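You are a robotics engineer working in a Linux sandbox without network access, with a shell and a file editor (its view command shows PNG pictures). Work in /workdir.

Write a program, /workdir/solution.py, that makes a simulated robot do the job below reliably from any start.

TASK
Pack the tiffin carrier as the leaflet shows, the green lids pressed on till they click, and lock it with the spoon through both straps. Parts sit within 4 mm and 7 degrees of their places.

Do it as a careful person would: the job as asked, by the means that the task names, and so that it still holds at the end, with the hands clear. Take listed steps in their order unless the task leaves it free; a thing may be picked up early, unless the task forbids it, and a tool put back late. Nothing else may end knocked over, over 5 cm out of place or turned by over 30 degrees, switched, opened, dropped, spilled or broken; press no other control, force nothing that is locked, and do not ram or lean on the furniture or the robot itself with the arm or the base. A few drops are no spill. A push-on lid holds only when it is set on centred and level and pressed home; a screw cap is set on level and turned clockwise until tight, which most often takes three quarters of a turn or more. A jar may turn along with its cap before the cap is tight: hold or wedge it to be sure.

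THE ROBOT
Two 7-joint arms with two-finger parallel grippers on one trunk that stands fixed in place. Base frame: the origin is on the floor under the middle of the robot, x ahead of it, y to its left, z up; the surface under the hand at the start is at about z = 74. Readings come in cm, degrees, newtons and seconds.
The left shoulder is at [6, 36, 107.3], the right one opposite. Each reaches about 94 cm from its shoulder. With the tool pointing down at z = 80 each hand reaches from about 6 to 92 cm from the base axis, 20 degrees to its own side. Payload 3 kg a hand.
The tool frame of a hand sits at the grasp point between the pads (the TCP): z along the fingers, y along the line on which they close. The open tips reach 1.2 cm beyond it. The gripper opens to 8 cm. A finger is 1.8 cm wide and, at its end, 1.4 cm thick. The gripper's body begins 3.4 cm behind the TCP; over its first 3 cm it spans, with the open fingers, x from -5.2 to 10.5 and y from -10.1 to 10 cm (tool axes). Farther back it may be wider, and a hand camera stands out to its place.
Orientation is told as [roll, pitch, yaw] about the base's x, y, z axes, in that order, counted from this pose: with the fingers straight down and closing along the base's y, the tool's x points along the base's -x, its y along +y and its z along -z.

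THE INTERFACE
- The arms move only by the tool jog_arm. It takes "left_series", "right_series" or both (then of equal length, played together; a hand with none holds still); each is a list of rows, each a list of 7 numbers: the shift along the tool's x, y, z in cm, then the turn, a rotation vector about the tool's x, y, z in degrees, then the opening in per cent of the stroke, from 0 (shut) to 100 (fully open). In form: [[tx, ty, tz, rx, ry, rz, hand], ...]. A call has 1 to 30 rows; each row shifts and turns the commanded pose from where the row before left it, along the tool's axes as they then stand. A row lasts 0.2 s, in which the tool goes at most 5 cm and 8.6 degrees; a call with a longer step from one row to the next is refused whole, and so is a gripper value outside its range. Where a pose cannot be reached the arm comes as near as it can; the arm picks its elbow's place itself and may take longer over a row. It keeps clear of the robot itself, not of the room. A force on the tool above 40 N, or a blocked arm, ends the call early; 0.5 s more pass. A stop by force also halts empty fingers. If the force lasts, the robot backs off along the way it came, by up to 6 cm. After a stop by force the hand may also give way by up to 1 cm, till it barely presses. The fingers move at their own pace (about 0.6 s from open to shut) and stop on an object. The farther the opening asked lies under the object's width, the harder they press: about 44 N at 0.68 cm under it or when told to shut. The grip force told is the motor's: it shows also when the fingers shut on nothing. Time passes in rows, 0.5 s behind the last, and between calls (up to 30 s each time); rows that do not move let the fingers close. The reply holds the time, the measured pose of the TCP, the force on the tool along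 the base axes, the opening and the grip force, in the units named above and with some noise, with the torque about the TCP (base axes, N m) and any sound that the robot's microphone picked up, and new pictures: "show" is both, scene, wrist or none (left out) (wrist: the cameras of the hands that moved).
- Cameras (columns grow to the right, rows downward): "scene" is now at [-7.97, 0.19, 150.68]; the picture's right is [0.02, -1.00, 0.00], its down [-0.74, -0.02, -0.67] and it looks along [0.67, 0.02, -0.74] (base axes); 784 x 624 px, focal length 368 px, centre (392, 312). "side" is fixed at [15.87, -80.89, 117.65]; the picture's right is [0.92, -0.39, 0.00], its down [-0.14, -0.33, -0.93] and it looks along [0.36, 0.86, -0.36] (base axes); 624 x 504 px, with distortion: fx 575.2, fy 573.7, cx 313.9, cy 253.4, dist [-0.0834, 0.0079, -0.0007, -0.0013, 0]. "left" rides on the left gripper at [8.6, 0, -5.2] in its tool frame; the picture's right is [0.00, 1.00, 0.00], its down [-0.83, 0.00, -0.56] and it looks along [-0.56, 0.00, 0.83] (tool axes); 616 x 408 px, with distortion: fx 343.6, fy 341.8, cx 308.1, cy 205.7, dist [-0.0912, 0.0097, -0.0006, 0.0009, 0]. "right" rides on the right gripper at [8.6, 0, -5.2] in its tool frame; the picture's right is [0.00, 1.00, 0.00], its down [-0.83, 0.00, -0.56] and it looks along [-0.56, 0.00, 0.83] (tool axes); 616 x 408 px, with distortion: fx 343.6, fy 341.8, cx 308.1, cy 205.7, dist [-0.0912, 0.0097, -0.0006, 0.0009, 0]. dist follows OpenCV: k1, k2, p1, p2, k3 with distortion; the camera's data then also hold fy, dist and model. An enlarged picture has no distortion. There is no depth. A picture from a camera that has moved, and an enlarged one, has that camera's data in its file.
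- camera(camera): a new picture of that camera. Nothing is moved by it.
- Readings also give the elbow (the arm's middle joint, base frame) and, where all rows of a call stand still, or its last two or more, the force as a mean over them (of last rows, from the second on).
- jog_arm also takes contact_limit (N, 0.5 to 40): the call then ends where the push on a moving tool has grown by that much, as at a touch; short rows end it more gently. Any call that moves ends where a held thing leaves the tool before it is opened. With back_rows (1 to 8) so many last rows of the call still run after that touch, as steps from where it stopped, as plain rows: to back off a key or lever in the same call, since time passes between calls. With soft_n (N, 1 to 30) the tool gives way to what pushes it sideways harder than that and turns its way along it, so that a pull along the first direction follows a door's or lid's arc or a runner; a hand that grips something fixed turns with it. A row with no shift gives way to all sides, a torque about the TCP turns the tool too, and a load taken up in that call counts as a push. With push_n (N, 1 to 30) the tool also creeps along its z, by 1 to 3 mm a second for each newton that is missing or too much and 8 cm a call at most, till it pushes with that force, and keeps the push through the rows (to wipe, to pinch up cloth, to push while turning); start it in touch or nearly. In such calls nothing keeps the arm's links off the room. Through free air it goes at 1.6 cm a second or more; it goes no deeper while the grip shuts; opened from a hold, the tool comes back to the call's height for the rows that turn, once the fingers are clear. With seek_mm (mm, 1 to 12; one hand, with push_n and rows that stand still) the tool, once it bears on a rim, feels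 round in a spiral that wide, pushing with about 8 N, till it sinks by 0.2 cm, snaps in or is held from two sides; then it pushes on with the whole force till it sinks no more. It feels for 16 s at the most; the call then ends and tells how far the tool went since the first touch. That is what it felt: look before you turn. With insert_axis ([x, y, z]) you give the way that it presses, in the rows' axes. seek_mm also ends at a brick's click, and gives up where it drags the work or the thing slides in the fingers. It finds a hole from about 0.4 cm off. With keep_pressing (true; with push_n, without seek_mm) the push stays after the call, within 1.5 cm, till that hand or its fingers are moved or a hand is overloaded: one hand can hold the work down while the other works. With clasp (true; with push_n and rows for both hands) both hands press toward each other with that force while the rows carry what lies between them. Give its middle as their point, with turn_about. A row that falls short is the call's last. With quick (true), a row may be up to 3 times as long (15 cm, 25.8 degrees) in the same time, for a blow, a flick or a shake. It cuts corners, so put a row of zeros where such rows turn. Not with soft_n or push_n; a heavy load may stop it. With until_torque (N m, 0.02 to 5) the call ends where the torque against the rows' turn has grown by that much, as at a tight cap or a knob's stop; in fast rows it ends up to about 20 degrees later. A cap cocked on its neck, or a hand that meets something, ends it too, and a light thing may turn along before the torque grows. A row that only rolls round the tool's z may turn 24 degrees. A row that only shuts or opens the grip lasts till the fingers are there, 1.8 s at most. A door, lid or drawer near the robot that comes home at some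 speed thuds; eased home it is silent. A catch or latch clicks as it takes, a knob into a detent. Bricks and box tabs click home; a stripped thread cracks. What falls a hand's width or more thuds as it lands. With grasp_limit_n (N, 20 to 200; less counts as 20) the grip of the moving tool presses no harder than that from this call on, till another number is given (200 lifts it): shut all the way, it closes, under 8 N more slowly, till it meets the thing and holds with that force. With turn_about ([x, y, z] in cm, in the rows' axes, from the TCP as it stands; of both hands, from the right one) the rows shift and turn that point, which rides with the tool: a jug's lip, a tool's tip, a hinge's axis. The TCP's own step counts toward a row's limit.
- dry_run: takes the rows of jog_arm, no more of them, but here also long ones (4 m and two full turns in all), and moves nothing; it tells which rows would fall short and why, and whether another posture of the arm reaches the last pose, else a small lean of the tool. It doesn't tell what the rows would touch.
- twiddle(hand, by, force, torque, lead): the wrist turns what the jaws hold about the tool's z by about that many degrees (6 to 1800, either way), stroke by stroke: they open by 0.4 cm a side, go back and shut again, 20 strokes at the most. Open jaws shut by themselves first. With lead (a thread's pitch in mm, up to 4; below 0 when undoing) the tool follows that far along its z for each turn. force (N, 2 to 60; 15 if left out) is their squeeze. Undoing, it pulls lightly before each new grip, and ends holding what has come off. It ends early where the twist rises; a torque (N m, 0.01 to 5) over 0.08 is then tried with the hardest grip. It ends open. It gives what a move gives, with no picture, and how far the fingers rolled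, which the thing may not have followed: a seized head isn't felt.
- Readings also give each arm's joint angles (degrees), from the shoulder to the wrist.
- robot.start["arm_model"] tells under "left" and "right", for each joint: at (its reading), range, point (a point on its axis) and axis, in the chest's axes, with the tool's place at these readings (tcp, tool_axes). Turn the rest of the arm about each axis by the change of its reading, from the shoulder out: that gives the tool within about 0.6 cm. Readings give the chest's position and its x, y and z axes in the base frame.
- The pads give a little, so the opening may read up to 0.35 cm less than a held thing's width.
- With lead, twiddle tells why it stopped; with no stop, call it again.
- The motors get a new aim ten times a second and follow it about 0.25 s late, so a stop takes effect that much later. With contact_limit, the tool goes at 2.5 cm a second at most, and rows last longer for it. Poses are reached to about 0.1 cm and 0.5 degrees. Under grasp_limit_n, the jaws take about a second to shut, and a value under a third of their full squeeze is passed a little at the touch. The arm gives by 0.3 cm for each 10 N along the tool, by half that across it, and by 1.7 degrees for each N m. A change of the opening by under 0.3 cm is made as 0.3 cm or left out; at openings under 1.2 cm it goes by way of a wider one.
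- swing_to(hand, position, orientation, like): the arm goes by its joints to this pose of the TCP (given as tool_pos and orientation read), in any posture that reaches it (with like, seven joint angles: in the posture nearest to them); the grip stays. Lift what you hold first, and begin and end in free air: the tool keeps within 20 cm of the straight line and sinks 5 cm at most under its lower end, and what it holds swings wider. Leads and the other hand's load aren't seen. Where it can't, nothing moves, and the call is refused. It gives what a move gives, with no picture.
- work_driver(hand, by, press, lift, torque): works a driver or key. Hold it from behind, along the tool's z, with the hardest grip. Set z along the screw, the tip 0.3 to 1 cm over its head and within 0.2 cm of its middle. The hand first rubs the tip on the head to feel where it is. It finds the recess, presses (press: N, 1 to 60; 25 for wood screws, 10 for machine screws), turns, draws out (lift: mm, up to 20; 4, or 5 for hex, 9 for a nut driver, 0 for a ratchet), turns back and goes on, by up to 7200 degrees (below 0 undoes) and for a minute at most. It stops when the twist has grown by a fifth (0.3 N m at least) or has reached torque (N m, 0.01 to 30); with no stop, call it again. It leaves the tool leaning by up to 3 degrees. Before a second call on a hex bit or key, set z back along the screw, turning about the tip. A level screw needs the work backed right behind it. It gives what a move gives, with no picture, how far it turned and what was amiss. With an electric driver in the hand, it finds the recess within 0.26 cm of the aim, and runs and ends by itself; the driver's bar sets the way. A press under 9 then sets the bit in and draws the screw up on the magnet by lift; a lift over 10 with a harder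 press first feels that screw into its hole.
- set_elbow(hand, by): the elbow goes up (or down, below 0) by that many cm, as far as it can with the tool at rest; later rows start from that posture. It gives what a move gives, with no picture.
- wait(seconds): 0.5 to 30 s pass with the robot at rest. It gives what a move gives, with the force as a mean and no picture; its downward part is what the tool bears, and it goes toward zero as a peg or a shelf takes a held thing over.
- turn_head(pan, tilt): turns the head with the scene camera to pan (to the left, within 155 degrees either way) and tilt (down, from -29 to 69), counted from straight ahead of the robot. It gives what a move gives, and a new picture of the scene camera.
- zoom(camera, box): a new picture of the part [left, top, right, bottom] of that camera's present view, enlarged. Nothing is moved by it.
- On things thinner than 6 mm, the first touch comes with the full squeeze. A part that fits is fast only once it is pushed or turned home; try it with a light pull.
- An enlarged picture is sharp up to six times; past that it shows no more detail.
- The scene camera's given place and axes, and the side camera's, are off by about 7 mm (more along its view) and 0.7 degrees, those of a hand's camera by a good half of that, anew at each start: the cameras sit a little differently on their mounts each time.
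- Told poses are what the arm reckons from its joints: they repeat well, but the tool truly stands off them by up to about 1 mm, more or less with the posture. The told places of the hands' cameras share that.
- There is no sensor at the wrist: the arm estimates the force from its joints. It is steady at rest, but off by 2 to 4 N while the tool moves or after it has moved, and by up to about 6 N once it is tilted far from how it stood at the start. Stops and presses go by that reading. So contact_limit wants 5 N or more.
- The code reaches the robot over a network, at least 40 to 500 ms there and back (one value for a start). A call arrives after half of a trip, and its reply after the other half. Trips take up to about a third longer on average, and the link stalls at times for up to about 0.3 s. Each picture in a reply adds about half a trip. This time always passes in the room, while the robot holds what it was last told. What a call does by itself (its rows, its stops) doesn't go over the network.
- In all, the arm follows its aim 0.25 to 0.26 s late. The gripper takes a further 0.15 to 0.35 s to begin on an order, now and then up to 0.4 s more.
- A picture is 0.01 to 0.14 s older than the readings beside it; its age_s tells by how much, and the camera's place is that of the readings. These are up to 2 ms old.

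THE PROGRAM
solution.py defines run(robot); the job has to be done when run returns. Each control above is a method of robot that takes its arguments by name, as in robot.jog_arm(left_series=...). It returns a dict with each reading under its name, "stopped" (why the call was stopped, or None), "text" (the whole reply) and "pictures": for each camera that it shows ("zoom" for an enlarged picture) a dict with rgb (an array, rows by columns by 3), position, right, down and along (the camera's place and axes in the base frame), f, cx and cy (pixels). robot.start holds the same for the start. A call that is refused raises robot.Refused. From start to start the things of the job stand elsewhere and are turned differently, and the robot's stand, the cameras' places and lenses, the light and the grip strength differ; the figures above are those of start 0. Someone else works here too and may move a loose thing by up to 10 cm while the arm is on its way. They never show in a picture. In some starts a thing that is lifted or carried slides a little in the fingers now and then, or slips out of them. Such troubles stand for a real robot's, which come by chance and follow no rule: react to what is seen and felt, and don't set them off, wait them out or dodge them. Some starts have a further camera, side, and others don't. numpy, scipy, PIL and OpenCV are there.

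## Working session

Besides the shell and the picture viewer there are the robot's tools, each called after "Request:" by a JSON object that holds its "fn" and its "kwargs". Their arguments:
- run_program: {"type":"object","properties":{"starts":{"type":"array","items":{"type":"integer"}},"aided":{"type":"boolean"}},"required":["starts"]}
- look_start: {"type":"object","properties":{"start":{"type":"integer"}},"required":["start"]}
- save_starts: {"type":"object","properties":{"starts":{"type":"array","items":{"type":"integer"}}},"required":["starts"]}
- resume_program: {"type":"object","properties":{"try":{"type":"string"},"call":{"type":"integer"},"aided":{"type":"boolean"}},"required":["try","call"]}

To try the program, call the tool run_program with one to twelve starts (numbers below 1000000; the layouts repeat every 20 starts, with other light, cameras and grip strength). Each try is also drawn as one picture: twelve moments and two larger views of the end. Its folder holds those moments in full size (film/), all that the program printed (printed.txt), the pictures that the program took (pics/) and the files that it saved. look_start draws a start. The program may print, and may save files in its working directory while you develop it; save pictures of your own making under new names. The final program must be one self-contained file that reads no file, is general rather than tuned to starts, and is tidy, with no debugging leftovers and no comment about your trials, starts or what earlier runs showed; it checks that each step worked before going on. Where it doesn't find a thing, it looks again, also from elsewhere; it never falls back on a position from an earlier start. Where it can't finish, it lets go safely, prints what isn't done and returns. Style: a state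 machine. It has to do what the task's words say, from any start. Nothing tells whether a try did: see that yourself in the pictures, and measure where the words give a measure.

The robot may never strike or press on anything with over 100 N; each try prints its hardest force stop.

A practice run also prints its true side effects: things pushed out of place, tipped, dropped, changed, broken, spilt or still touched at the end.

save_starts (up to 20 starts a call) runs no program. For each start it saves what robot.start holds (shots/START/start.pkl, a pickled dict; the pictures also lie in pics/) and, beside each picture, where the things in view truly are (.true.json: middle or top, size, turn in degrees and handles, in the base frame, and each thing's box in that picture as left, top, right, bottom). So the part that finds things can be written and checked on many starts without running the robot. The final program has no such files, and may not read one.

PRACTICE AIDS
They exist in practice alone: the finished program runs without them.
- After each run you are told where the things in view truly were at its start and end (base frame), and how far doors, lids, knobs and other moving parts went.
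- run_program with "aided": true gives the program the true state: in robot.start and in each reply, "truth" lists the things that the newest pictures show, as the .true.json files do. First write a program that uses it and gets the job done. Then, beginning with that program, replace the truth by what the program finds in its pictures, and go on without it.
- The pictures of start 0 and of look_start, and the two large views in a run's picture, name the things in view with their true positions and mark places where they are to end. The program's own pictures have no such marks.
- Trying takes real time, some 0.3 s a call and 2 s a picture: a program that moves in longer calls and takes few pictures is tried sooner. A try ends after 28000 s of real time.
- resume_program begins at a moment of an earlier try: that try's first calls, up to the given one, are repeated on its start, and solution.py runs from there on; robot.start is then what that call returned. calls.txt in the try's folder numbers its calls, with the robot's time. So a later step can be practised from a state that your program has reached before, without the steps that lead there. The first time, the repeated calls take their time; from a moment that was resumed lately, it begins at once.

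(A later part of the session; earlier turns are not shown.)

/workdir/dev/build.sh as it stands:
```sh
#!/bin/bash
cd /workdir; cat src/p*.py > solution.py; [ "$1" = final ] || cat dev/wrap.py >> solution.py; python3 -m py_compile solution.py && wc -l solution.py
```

```bash
cd /workdir && sed -n 1,320p src/p6_job.py
```

```text
# ---------------------------------------------------------------- the state machine

# How often a state may run for one step.
VISITS = 20
# How far a thing is likely to be off, along and about its own axes.
ANY_WAY = (0.3, 0.3, 0.3, 4.0, 4.0, 2.0)
UP_OR_DOWN = (0.003, 0.1, 0.5, 0.3, 4.0, 0.01)
LEVEL = (0.003, 0.1, 0.5, 0.3, 0.3, 0.01)
UPRIGHT = (0.3, 0.3, 0.3, 0.1, 0.1, 0.01)
AS_GRIPPED = (0.15, 0.2, 0.2, 0.5, 2.0, 1.0)
PUSHED = (0.5, 0.05, 0.05, 0.1, 2.0, 0.3)
# How a part may have slid and swung in the jaws.
SLIPS = [(0, 0), (0.25, 0), (-0.25, 0), (0, 7), (0, -7)]
# The offsets of the aim, one for each go at lowering a part.
FEELERS = [(0, 0), (0, 0), (0.15, 0), (-0.15, 0), (0, 0.25), (0, -0.25), (0.3, 0), (-0.3, 0)]


class Job:
    """Each state is a method that does its piece of the work and returns the next state."""

    def __init__(self, robot):
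        self.link = Link(robot)
        self.arms = [Arm(self.link, side) for side in ("left", "right")]
        self.world = World()
        self.head_mount, self.calibrated = np.eye(4), False
        self.todo = list(STEPS)
        self.visits, self.sought = collections.Counter(), set()
        self.plan = self.in_hand = self.origin = self.last_seen = None
        self.head_view = self.side_mount = self.lid = None
        self.clicks = 0

    def run(self):
        state = self.survey
        while state is not None:
            self.visits[state] += 1
            if self.visits[state] > VISITS:
                state = self.give_up
            try:
                state = state()
            except Slipped:
                state = self.recover
            except Stuck:
                state = self.release
            except (Blocked, self.link.robot.Refused):
                state = self.back_off

    # ---- what the states share

    @property
    def step(self):
        return self.todo[0]

    @property
    def handling(self):
        return HANDLING[self.plan.thing.name]

    @property
    def arm(self):
        return self.plan.arm

    @property
    def held(self):
        return Thing(self.step.name, self.arm.pose @ self.in_hand)

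    def other(self, arm):
        return self.arms[arm is self.arms[0]]

    def hand_for(self, pose):
        """The hand's pose that gives the held part a pose in the carrier's frame.

        After jams on the way down it feels around that pose."""
        go = 0 if self.step.name == "spoon" else self.visits[self.unjam]
        feeler = shift(*FEELERS[go % len(FEELERS)])
        return self.world.carrier.pose @ feeler @ pose @ inverse(self.in_hand)

    def overview(self):
        """Finds the fixtures with the head's camera, and returns its enlarged views around them."""
        world = self.world
        for arm in self.arms:
            arm.park()
        self.head_view = whole = View(self.link.picture("scene"), self.head_mount)
        for name in FIXTURES:
            if not world.named(name):
                world.find([whole], name)
        ends = [tray.pose[:3, 3] for tray in world.named(*TRAYS)]
        if len(ends) < 2:
            ends = [(WORK_MIDDLE[0], arm.points[0, 1], TABLE) for arm in self.arms]
        return [View(self.link.picture("scene", middle, 0.34), self.head_mount)
                for middle in whole.project(np.linspace(*ends, 3))[0]]

    def look_down(self, arm, target, distance, aside, slope):
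        """The hand camera's view of a point from over everything, or None if out of reach."""
        heading = arm.azimuth(shift(*target)) + arm.sign * aside
        obstacles = self.world.obstacles()
        for extra in (0, 3, 6, 9):
            hand = look_pose(target, distance + extra, heading, slope)
            if (hand[2, 3] > TABLE + 23 and clearance(hand, arm.width, obstacles) > 2.5
                    and arm.strain(hand, obstacles) < 2.0):
                self.other(arm).park()
                arm.travel(hand)
                return arm.look()
        return None

    def measure_held(self, view):
        """Corrects the held part's pose in the hand, and tells whether it still sits well there."""
        held, carrier, handling = self.held, self.world.carrier, self.handling
        if view.share(held, [carrier]) < 0.6 * Camera(view.told, view.mount).share(held, ()):
            return True
        slips = [shift(x) @ turn(y=tilt) for x, tilt in SLIPS[:None if handling.guided else 1]]
        starts = [shift(z=-sag) @ held.pose @ slip for slip in slips for sag in (0, 0.4, 0.8, -0.3)]
        freedom = ANY_WAY if handling.guided else LEVEL if handling.soft else UP_OR_DOWN
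        likeness, pose = fit_free([view], held, [carrier], starts, freedom)
        if (likeness < (GLIMPSED if handling.soft else FOUND)
                or tilt_of(inverse(held.pose) @ pose) > (15 if handling.guided else 8)):
            if handling.soft and not self.arm.holds:
                raise Slipped
            return handling.soft
        if not handling.guided:
            pose[:3, :3] = held.pose[:3, :3]
        self.in_hand = inverse(self.arm.pose) @ pose
        return (self.plan.hold @ self.in_hand)[2, 3] > -handling.sag

    def has_room(self):
        """Whether the hand can take the part to its place the way that it now holds it."""
        goal, obstacles = self.hand_for(self.plan.release), self.world.obstacles()
        return (clearance(goal, self.handling.loose, obstacles) > -0.3
                and self.arm.strain(goal, obstacles) < np.inf)

    def take_bearings(self):
        """Measures the held part and the carrier in one view; tells whether the part can go in."""
        world, carrier, view = self.world, self.world.carrier, self.arm.look()
        spoon, before = self.step.name == "spoon", carrier.pose
        if not spoon and not self.measure_held(view):
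            return False
        view.hiders = [*view.hiders, self.held]
        if not world.locate(view, carrier):
            world.forget(carrier)
            return False
        if spoon and gap(before, carrier.pose) < 0.6:
            # This view runs along the spoon's way, and tells little of how long that is.
            carrier.pose = abreast(carrier.pose, before)
        return self.has_room()

    # ---- finding things

    def survey(self):
        """Takes stock of the table with the head's camera."""
        self.world.things = []
        views = self.overview()
        for name in filter(self.lacking, KINDS):
            self.world.find(views, name, self.lacking(name))
        return self.choose if self.calibrated else self.calibrate

    def lacking(self, name):
        """How many things of a kind are still needed, and not known to be anywhere."""
        needed = sum(step.name == name for step in self.todo) + (name == "carrier")
        return max(0, needed - len(self.world.named(*forms(name))))

    def missing(self):
        """The kind of thing to look for, if any; later parts are looked for only once."""
        later = (step.name for step in self.todo if step.name not in self.sought)
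        return next(filter(self.lacking, ("carrier", self.step.name, *later)), None)

    def calibrate(self):
        """Finds out how the cameras sit, from views all round the parts on each side."""
        world, offsets, seen = self.world, [], []
        loose = world.named(*HANDLING)
        middle = np.mean([thing.pose[1, 3] for thing in world.named("carrier") or loose] or [0.0])
        for arm in self.arms:
            group = [thing for thing in loose if arm.sign * (thing.pose[1, 3] - middle) > 0
                     and world.floor(thing.pose) > TABLE]
            if len(group) < 2:
                return self.survey
            target = np.mean([thing.pose[:3, 3] for thing in group], axis=0) + (0, 0, 2)
            views = [self.look_down(arm, target, 30, aside, slope)
                     for aside, slope in ((90, 75), (10, 60), (-80, 75), (-170, 70))]
            views = [view for view in views if view]
            offsets.append(sweep(views[0], Thing("group", np.eye(4), Stack(group)), (), 5.0))
            for thing in group:
                thing.pose = offsets[-1] @ thing.pose
            group = [thing for thing in group
                     if refine(views[0], thing, world.others(thing), 1.8).likeness > FOUND]
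            fit(list(itertools.product(views, group)), {thing: standing(thing) for thing in group},
                world.others(), [(arm.mount, [0.4] * 6)], (12, 8, 4, 2))
            seen += group
        view = self.head_view
        self.head_mount[:] = inverse(view.told) @ np.mean(offsets, axis=0) @ view.pose
        fit([(view, thing) for thing in seen], {}, (), [(self.head_mount, [0.7] * 6)], (8, 4, 2))
        self.calibrated = True
        return self.survey

    def search(self):
        """Looks for what is missing: where it was, with the head, and all over the table."""
        name = self.missing()
        self.sought.add(name)
        if any(self.sightings(name)) or name != self.missing():
            return self.choose
        may_be_inside = self.visits[self.lift] and self.visits[self.search] < 3
        return self.inspect if may_be_inside else self.give_up

    def sightings(self, name):
        """Looks for a thing in one way after another, and yields whether it was found."""
        def from_above(place, count):
            arm = self.arms[int(place[1] < 0)]
            views = (self.look_down(arm, (*place, TABLE), 36, aside, 75) for aside in (0, -90, 90))
            return list(itertools.islice(filter(None, views), count))

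        world, may_have_fallen = self.world, name == self.step.name and self.last_seen is not None
        places = [(x, y) for y in (-50, -25, 0, 25, 50) for x in (45, 70)]
        if may_have_fallen:
            views = from_above(self.last_seen[:2, 3], 2)
            yield world.find_fallen(views, name) or world.find(views, name)
        yield world.find(self.overview(), name)
        for place in places:
            views = from_above(place, 1 + may_have_fallen)
            yield world.find_fallen(views, name) or world.find(views, name)

    # ---- taking a part

    def choose(self):
        """Picks the part, the arm and the hold for the next step.

        A dazzled camera cannot aim; the spoon is aimed by the camera of the other hand."""
        if not self.todo:
            return self.finish
        if self.missing():
            return self.search
        aimers = self.arms[::-1] if self.step.name == "spoon" else self.arms
        packers = [arm for arm, aimer in zip(self.arms, aimers) if not aimer.dazzled]
        plan = (best_plan(packers or self.arms, self.world, self.step)
                or rescue_plan(self.arms, self.world, self.step))
        if plan is None:
            return self.survey
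        self.plan = plan
        self.other(self.arm).park()
        if self.world.in_carrier(plan.thing):
            self.arm.opening = self.handling.loose
            self.arm.travel(raised(self.grasp_pose(), CRUISE))
            return self.grasp
        return self.approach

    def approach(self):
        """Looks at the part and its neighbours from high up, and at the part from close by."""
        arm, world, thing = self.arm, self.world, self.plan.thing
        arm.opening = self.handling.wide
        near = [other for other in world.others(thing) if other.name != "leaflet"
                and gap(other.pose, thing.pose) < (24 if other is world.carrier else 15)]
        wanted = [thing, *(other for other in near if other is world.carrier)]
        arm.travel(world.vantage(arm, raised(self.grasp_pose(), CRUISE), wanted))
        view, moved = arm.look(), False
        for other in (thing, *near):
            if view.share(other, world.others(other)) > 0.5 and not world.locate(view, other):
                moved |= world.follow(view, other)
        if moved:
            return self.choose
        arm.travel(shift(z=8) @ self.grasp_pose())
        if world.locate(arm.look(), thing):
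            return self.grasp
        self.last_seen = thing.pose
        world.phantoms.append(thing)
        world.forget(thing)
        return self.choose

    def grasp_pose(self):
        """The planned hold on the part where it is now, with the finger tips off the floor."""
        hand = self.plan.thing.pose @ self.plan.twist @ self.plan.hold
        tips = apply(hand, box((-0.9, 0.9), (-3.5, 3.5), (1.2,)))[:, 2].min()
        return shift(z=max(0.0, self.world.floor(hand) + 0.12 - tips)) @ hand

    def grasp(self):
        """Feels its way down around the part, and checks that the jaws shut on it."""
        arm, thing, hand = self.arm, self.plan.thing, self.grasp_pose()
        inside = self.world.in_carrier(thing)
        above = raised(hand, CRUISE - 4) if inside else shift(*3.0 * thing.pose[:3, 2]) @ hand
        if arm.settle(above) and arm.feel(hand) < 0.4:
            (arm.pinch if self.handling.soft else arm.grip)(self.handling.tight)
            if arm.holds and abs(arm.width - self.handling.width) < 0.35:
                arm.load = arm.width
                self.in_hand = inverse(arm.pose) @ thing.pose @ self.plan.twist
                self.in_hand[1, 3] = inverse(self.plan.hold)[1, 3]
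                self.origin = self.origin if inside else thing.pose @ self.plan.twist
                self.world.forget(thing)
                return self.lift
            arm.grip(self.handling.loose if inside else self.handling.wide)
        self.world.misses.append(hand)
        arm.move(raised(arm.pose, CRUISE), step=1.5)
        self.last_seen = thing.pose
        self.world.forget(thing)
        return self.inspect if inside else self.choose

    def lift(self):
        """Takes the part up, or out the way it went in."""
        arm, held, place = self.arm, self.held, self.world.carrier.pose @ self.plan.place
        if not self.world.in_carrier(held):
            arm.move(shift(z=4.0) @ arm.pose, step=0.8)
        elif held.name == "spoon" and gap(held.pose, place) < 1.0 and is_threaded(held.pose, place):
            return self.slide
        else:
            self.withdraw()
        self.clicks = self.link.clicks
        return self.carry if self.plan.direct else self.set_aside

    def set_aside(self):
        """Puts the part back, or down where both arms reach it, to be taken anew."""
        arm, world, pose = self.arm, self.world, self.origin
        if not (self.plan.direct and world.lies_flat(self.held.at(pose))
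                and arm.strain(pose @ inverse(self.in_hand), world.obstacles()) < np.inf):
            pose = resting_place(self.arms, arm, world, self.step.name, self.in_hand)
        if pose is None:
            return self.give_up
        self.put_down(pose)
        return self.choose

    def put_down(self, pose):
        arm, hand = self.arm, pose @ inverse(self.in_hand)
        self.other(arm).park()
        arm.travel(shift(z=6.0) @ hand)
        arm.feel(hand)
```

```bash
cd /workdir && sed -n 321,620p src/p6_job.py
```

```text
        arm.grip(self.handling.wide)
        self.world.things.append(Thing(self.step.name, pose))
        arm.move(arm.pose @ shift(z=-3.0), step=1.0)
        arm.move(raised(arm.pose, CRUISE), step=2.0)

    # ---- putting it in

    def carry(self):
        """Brings the part over the carrier, and looks whether that still stands where it did."""
        arm, world = self.arm, self.world
        over = raised(self.hand_for(entry(self.step.name, self.plan.release)), CRUISE)
        arm.travel(world.vantage(arm, over, [world.carrier], [Thing(self.step.name, self.in_hand)]))
        return self.align if self.take_bearings() else self.set_aside

    def align(self):
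        """Lines the part up with its way in, till a look leaves nothing to correct."""
        way_in = entry(self.step.name, self.plan.release)
        if self.arm.pose[2, 3] > CRUISE - 1:
            self.arm.travel(self.hand_for(way_in))
        if self.step.name == "spoon":
            return self.aim_spoon
        for _ in range(3):
            self.arm.settle(self.hand_for(way_in))
            if not self.take_bearings():
                return self.set_aside
            if self.arm.miss(self.hand_for(way_in)) < 0.3:
                break
        return self.lower if self.arm.settle(self.hand_for(way_in)) else self.set_aside

    def lower(self):
        """Takes the part down, and feels whether it gets to its place."""
        arm, handling, release = self.arm, self.handling, self.plan.release
        halt = raised(release, STRAP_TOP - 0.7) if handling.guided else shift(z=2.0) @ release
        if arm.feel(self.hand_for(halt)) > 0.3:
            return self.unjam
        if not handling.guided and self.carrier_moved():
            return self.unjam
        missing = arm.feel(self.hand_for(release))
        return self.release if missing + min(handling.drop, 0.0) < 0.4 else self.unjam

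    def carrier_moved(self):
        """Whether a look from inside the carrier, too close to measure it, shows a shift."""
        carrier = self.world.carrier
        before = carrier.pose
        self.world.locate(self.arm.look(hiders=[self.held]), carrier)
        seen, carrier.pose = carrier.pose, before
        return gap(seen, before) > 0.6

    def aim_spoon(self):
        """Measures the spoon against the carrier from above and from aside, and corrects its aim.

        The other hand takes both views. If it cannot get above, the holder's own view has to do."""
        arm, helper, world = self.arm, self.other(self.arm), self.world
        way_in, carrier = entry("spoon", self.plan.place), world.carrier
        way = [self.hand_for(way_in), self.hand_for(self.plan.place)]
        there = arm.settle(way[0])
        above = lookout(helper, arm, world, self.held, way[:1], FROM_ABOVE)
        aside = lookout(helper, arm, world, self.held, way, FROM_ASIDE)
        if not there or aside is None:
            return self.set_aside
        tip = apply(self.held.pose, SPOON_TIP)
        views = [arm.look() if above is None else self.helper_view(tip, above),
                 self.helper_view(tip, aside)]
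        world.locate(views[0], carrier, [self.held])
        for view in views:
            view.mount = self.side_mount = view.mount.copy()
        matches = fit([(view, carrier) for view in views], {carrier: standing(carrier)},
                      [self.held], [(view.mount, [0.2] * 6) for view in views], (12, 6, 3))
        # The shaft's upper edge can pass for its lower one, so every tilt is tried.
        tilts = sorted(range(-30, 31), key=abs)
        starts = [arm.pose @ turn(y=tilt) @ self.in_hand for tilt in tilts]
        likeness, pose = fit_free(views, self.held, [carrier], starts, AS_GRIPPED, 1.0)
        if min(likeness, *(match.quality for match in matches)) < FOUND:
            helper.park()
            return self.carry if self.visits[self.aim_spoon] % 2 else self.set_aside
        self.in_hand = inverse(arm.pose) @ pose
        if arm.miss(self.hand_for(way_in)) > 0.3 and self.visits[self.aim_spoon] % 4:
            return self.aim_spoon if self.has_room() else self.set_aside
        arm.settle(self.hand_for(way_in))
        return self.thread

    def helper_view(self, target, pose=None):
        """The other hand's view around a point, from a pose or from where it is."""
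        arm, helper = self.arm, self.other(self.arm)
        if pose is not None and helper.miss(pose) > 3.0:
            helper.travel(pose)
        return helper.look(target, [Thing("palm", arm.pose, PALM), *fingers(arm.pose, arm.width)])

    def thread(self):
        """Slides the spoon through the straps, and watches at each that it pushes nothing along."""
        arm, carrier, place = self.arm, self.world.carrier, self.plan.place
        home = self.step.seat + SPOON_TIP[0]
        for tip in (-STRAP + 0.8, STRAP + 0.8):
            if arm.feel(self.hand_for(place @ shift(x=tip - home))) > 0.3:
                return self.unjam
            hole = (0, 0, np.mean(HOLE))
            view = self.helper_view(apply(carrier.pose, hole))
            view.mount, guess = self.side_mount, carrier.at(carrier.pose.copy())
            fit([(view, guess)], {guess: PUSHED}, [self.held], (), (20, 8, 3))
            if abs(apply(inverse(carrier.pose) @ guess.pose, hole)[0]) > 0.35:
                return self.unjam
        return self.release if arm.feel(self.hand_for(place)) < 0.25 else self.unjam

    def slide(self):
        """Moves a spoon that is already through both straps along to its place."""
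        goal = abreast(self.held.pose, self.world.carrier.pose @ self.plan.place)
        self.arm.feel(goal @ inverse(self.in_hand))
        return self.release

    def unjam(self):
        """Takes a part that did not get to its place back out, for another go."""
        print(f"The {self.step.name} did not go home.")
        self.withdraw()
        if self.visits[self.unjam] % 4:
            return self.align
        self.world.misses.append(self.hand_for(self.plan.release))
        return self.set_aside

    def withdraw(self):
        """If the held part is on its way into the carrier, takes it back out along that way.

        The spoon can bind in the straps, so it goes bit by bit, with an eye on the carrier."""
        arm, carrier, name = self.arm, self.world.carrier, self.step.name
        start, end = (apply(carrier.pose, pose[:3, 3])
                      for pose in (entry(name, self.plan.release), self.plan.release))
        out, here = unit(start - end), self.held.pose[:3, 3]
        way = (start - here) @ out
        if way < 0.3 or np.linalg.norm(start - here - way * out) > 7.0:
            return
        count = int(np.ceil(way / 3.5)) if name == "spoon" else 1
        for _ in range(count):
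            arm.move(shift(*way / count * out) @ arm.pose, step=0.6)
            if name == "spoon":
                before = carrier.pose
                self.world.locate(arm.look(), carrier, [self.held])
                if (carrier.pose - before)[:3, 3] @ out > 1.5:
                    raise Stuck
                carrier.pose = before

    def release(self):
        """Opens the jaws a little, and draws the hand straight up."""
        arm, self.last_seen = self.arm, self.held.pose
        arm.grip(self.handling.loose)
        self.other(arm).park()
        arm.move(shift(z=3.0) @ arm.pose, step=0.5)
        arm.move(raised(arm.pose, CRUISE), step=2.0)
        return self.inspect

    def inspect(self):
        """Looks whether the part sits in a seat that was free; if it does, the step is done."""
        world, carrier, name = self.world, self.world.carrier, self.step.name
        for arm in sorted((self.arm, self.other(self.arm)), key=lambda arm: arm.dazzled):
            views = self.two_views(arm)
            part, place = self.find_inside(views)
            if part is not None:
                break
        else:
            return self.choose
        lid, clicked = name == "green lid", self.link.clicks > self.clicks
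        seated = (gap(place, part.pose) < 0.4 and tilt_of(part.pose) < 7.0
                  and abs(part.pose[2, 3] - place[2, 3]) < (0.9 if lid else 0.45))
        if name == "spoon":
            seated = seated and gap(place, part.pose) < 0.3 and is_threaded(part.pose, place)
        if lid and not clicked and seated and self.visits[self.press] < 2 * self.visits[self.lift]:
            self.lid = part.at(upright((*part.pose[:2, 3], place[2, 3])))
            return self.press
        if not (clicked if lid else seated):
            world.things.append(part)
            return self.choose
        part.pose = place
        fit([(view, part) for view in views], {part: standing(part, 0.3, 1.0)}, [carrier],
            reaches=(6, 3))
        world.pack(part.at(inverse(carrier.pose) @ part.pose))
        self.todo.pop(0)
        for record in (self.visits, world.misses, world.phantoms, *(a.barred for a in self.arms)):
            record.clear()
        return self.choose

    def find_inside(self, views):
        """The part and its seat, if the views show it at a free one; the planned seat comes first.

        After a slip the part may be anywhere, so it has to show more clearly."""
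        carrier, name = self.world.carrier, self.step.name
        parts = carrier.shape.parts
        places = sorted((carrier.pose @ poses[0] for poses in free_seats(parts, self.step)),
                        key=lambda place: gap(place, carrier.pose @ self.plan.place))
        for view in views if name in AMID_STEEL else ():
            top = [part for part in parts if part.name == self.step.base][-1]
            view.make_grey(apply(carrier.pose @ top.pose, BARE_STEEL))
        least = RECOGNISED if self.visits[self.recover] > self.visits[self.search] else FOUND
        for place in places:
            part = Thing(name, place, AMID_STEEL.get(name))
            out = (entry(name, place) - place)[:3, 3] / 5 if name == "spoon" else np.eye(3)[2]
            starts = [sweep(views[0], part.at(shift(*short * out) @ place), [carrier], radius)
                      for short, radius in ((0, 1.5), (1, 3.0), (2, 3.0))]
            starts += [place @ OVER_STRAP] * (name == "spoon")
            likeness, part.pose = fit_free(views, part, [carrier], [place, *starts],
                                           UPRIGHT if self.handling.soft else ANY_WAY)
            if (likeness > least + DOUBT.get(name, 0) / 2
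                    and not is_packed(parts, name, inverse(carrier.pose) @ part.pose)):
                return part, min(places, key=lambda place: gap(place, part.pose))
        return None, None

    def two_views(self, arm):
        """Views of the part's place from two points apart, with the carrier measured in them."""
        world, carrier = self.world, self.world.carrier
        arm.opening = 8.0
        self.other(arm).park()
        views, hands = [], []
        for _ in range(2):
            part = Thing(self.step.name, carrier.pose @ self.plan.place)
            overs = [raised(part.pose @ turn(z=yaw) @ self.plan.hold, CRUISE) for yaw in (0, 180)]
            over = min(overs, key=lambda pose: arm.strain(pose, world.obstacles()) > 2.0)
            hands.append(world.vantage(arm, over, [part, carrier], away_from=hands))
            arm.travel(hands[-1])
            views.append(arm.look())
            world.locate(views[-1], carrier, [part])
        fit([(view, carrier) for view in views], {carrier: standing(carrier)}, [part], (), (4, 2))
        return views

    def press(self):
        """Presses the lid with the shut fingers, harder each time, and listens for its click."""
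        choice = press_pose([self.arm, self.other(self.arm)], self.world, self.lid)
        if choice is None:
            return self.give_up
        arm, hand = choice
        self.other(arm).park()
        arm.opening = 0.0
        arm.travel(raised(hand, TABLE + STRAP_TOP + 3))
        arm.settle(raised(hand, TABLE + STRAP_TOP + 3))
        arm.feel(shift(z=1.0) @ hand)
        for limit in (8, 18, 30):
            if self.link.clicks == self.clicks:
                arm.move(shift(z=-0.04 * limit) @ hand, step=0.15, contact_limit=limit)
        arm.move(shift(z=2.0) @ hand, step=0.5)
        arm.move(raised(hand, CRUISE), step=2.0)
        return self.inspect

    # ---- troubles and ends

    def recover(self):
        """When the grip has gone slack, looks whether the part is gone, and where it must be."""
        arm, self.last_seen = self.arm, self.held.pose
        if abs(arm.width - self.handling.width) < min(0.25, self.handling.width / 2):
            arm.load = arm.width
            self.withdraw()
            if fit_free([arm.look()], self.held, [self.world.carrier], [self.held.pose],
                        UP_OR_DOWN)[0] > FOUND:
                return self.carry
        print(f"The {self.step.name} slipped out of the hand.")
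        arm.grip(self.handling.loose)
        arm.move(raised(arm.pose, max(arm.pose[2, 3], CRUISE)), step=1.5)
        return self.inspect if gap(self.last_seen, self.world.carrier.pose) < 14.0 else self.choose

    def back_off(self):
        """After a blocked or refused move, lifts the hands and goes on from what can be seen."""
        print("A move was held up.")
        for arm in self.arms:
            if arm.load:
                self.withdraw()
            if arm.pose[2, 3] < CRUISE:
                arm.move(raised(arm.pose, CRUISE), step=1.0)
        return self.carry if any(arm.load for arm in self.arms) else self.survey

    def finish(self):
        """Clears the hands."""
        for arm in self.arms:
            arm.park()
        print("The carrier is packed and locked.")

    def give_up(self):
        """Puts down what is held, clears the hands and tells what is left."""
        def put_back():
            self.withdraw()
            self.put_down(self.origin)

        def let_go():
            self.arm.grip(self.handling.loose)

        holding = self.plan and self.arm.load
        for action in (*((put_back, let_go) if holding else ()), *(arm.park for arm in self.arms)):
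            try:
                action()
            except (Slipped, Stuck, Blocked, self.link.robot.Refused):
                print("A move was held up.")
        print("Not done:", ", ".join(step.name for step in self.todo) or "nothing")


def run(robot):
    Job(robot).run()
```

```bash
cd /workdir && dev/build.sh final && cp solution.py dev/final_056.py && tail -5 solution.py && grep -n "open(\|pickle\|truth\|imwrite" solution.py; python3 - <<'E'
import ast,re,collections
src=open('/workdir/solution.py').read()
t=ast.parse(src)
names=set()
for n in ast.walk(t):
    if isinstance(n,(ast.FunctionDef,ast.ClassDef)): names.add(n.name)
    if isinstance(n,ast.Name) and isinstance(n.ctx,ast.Store): names.add(n.id)
    if isinstance(n,ast.Attribute) and isinstance(n.ctx,ast.Store): names.add(n.attr)
    if isinstance(n,(ast.Import,ast.ImportFrom)):
        for a in n.names: names.add((a.asname or a.name))
c=collections.Counter(re.findall(r'\w+',src))
print([n for n in names if c[n]<2])
E
```

```text
2147 solution.py
        print("Not done:", ", ".join(step.name for step in self.todo) or "nothing")


def run(robot):
    Job(robot).run()
[]
```

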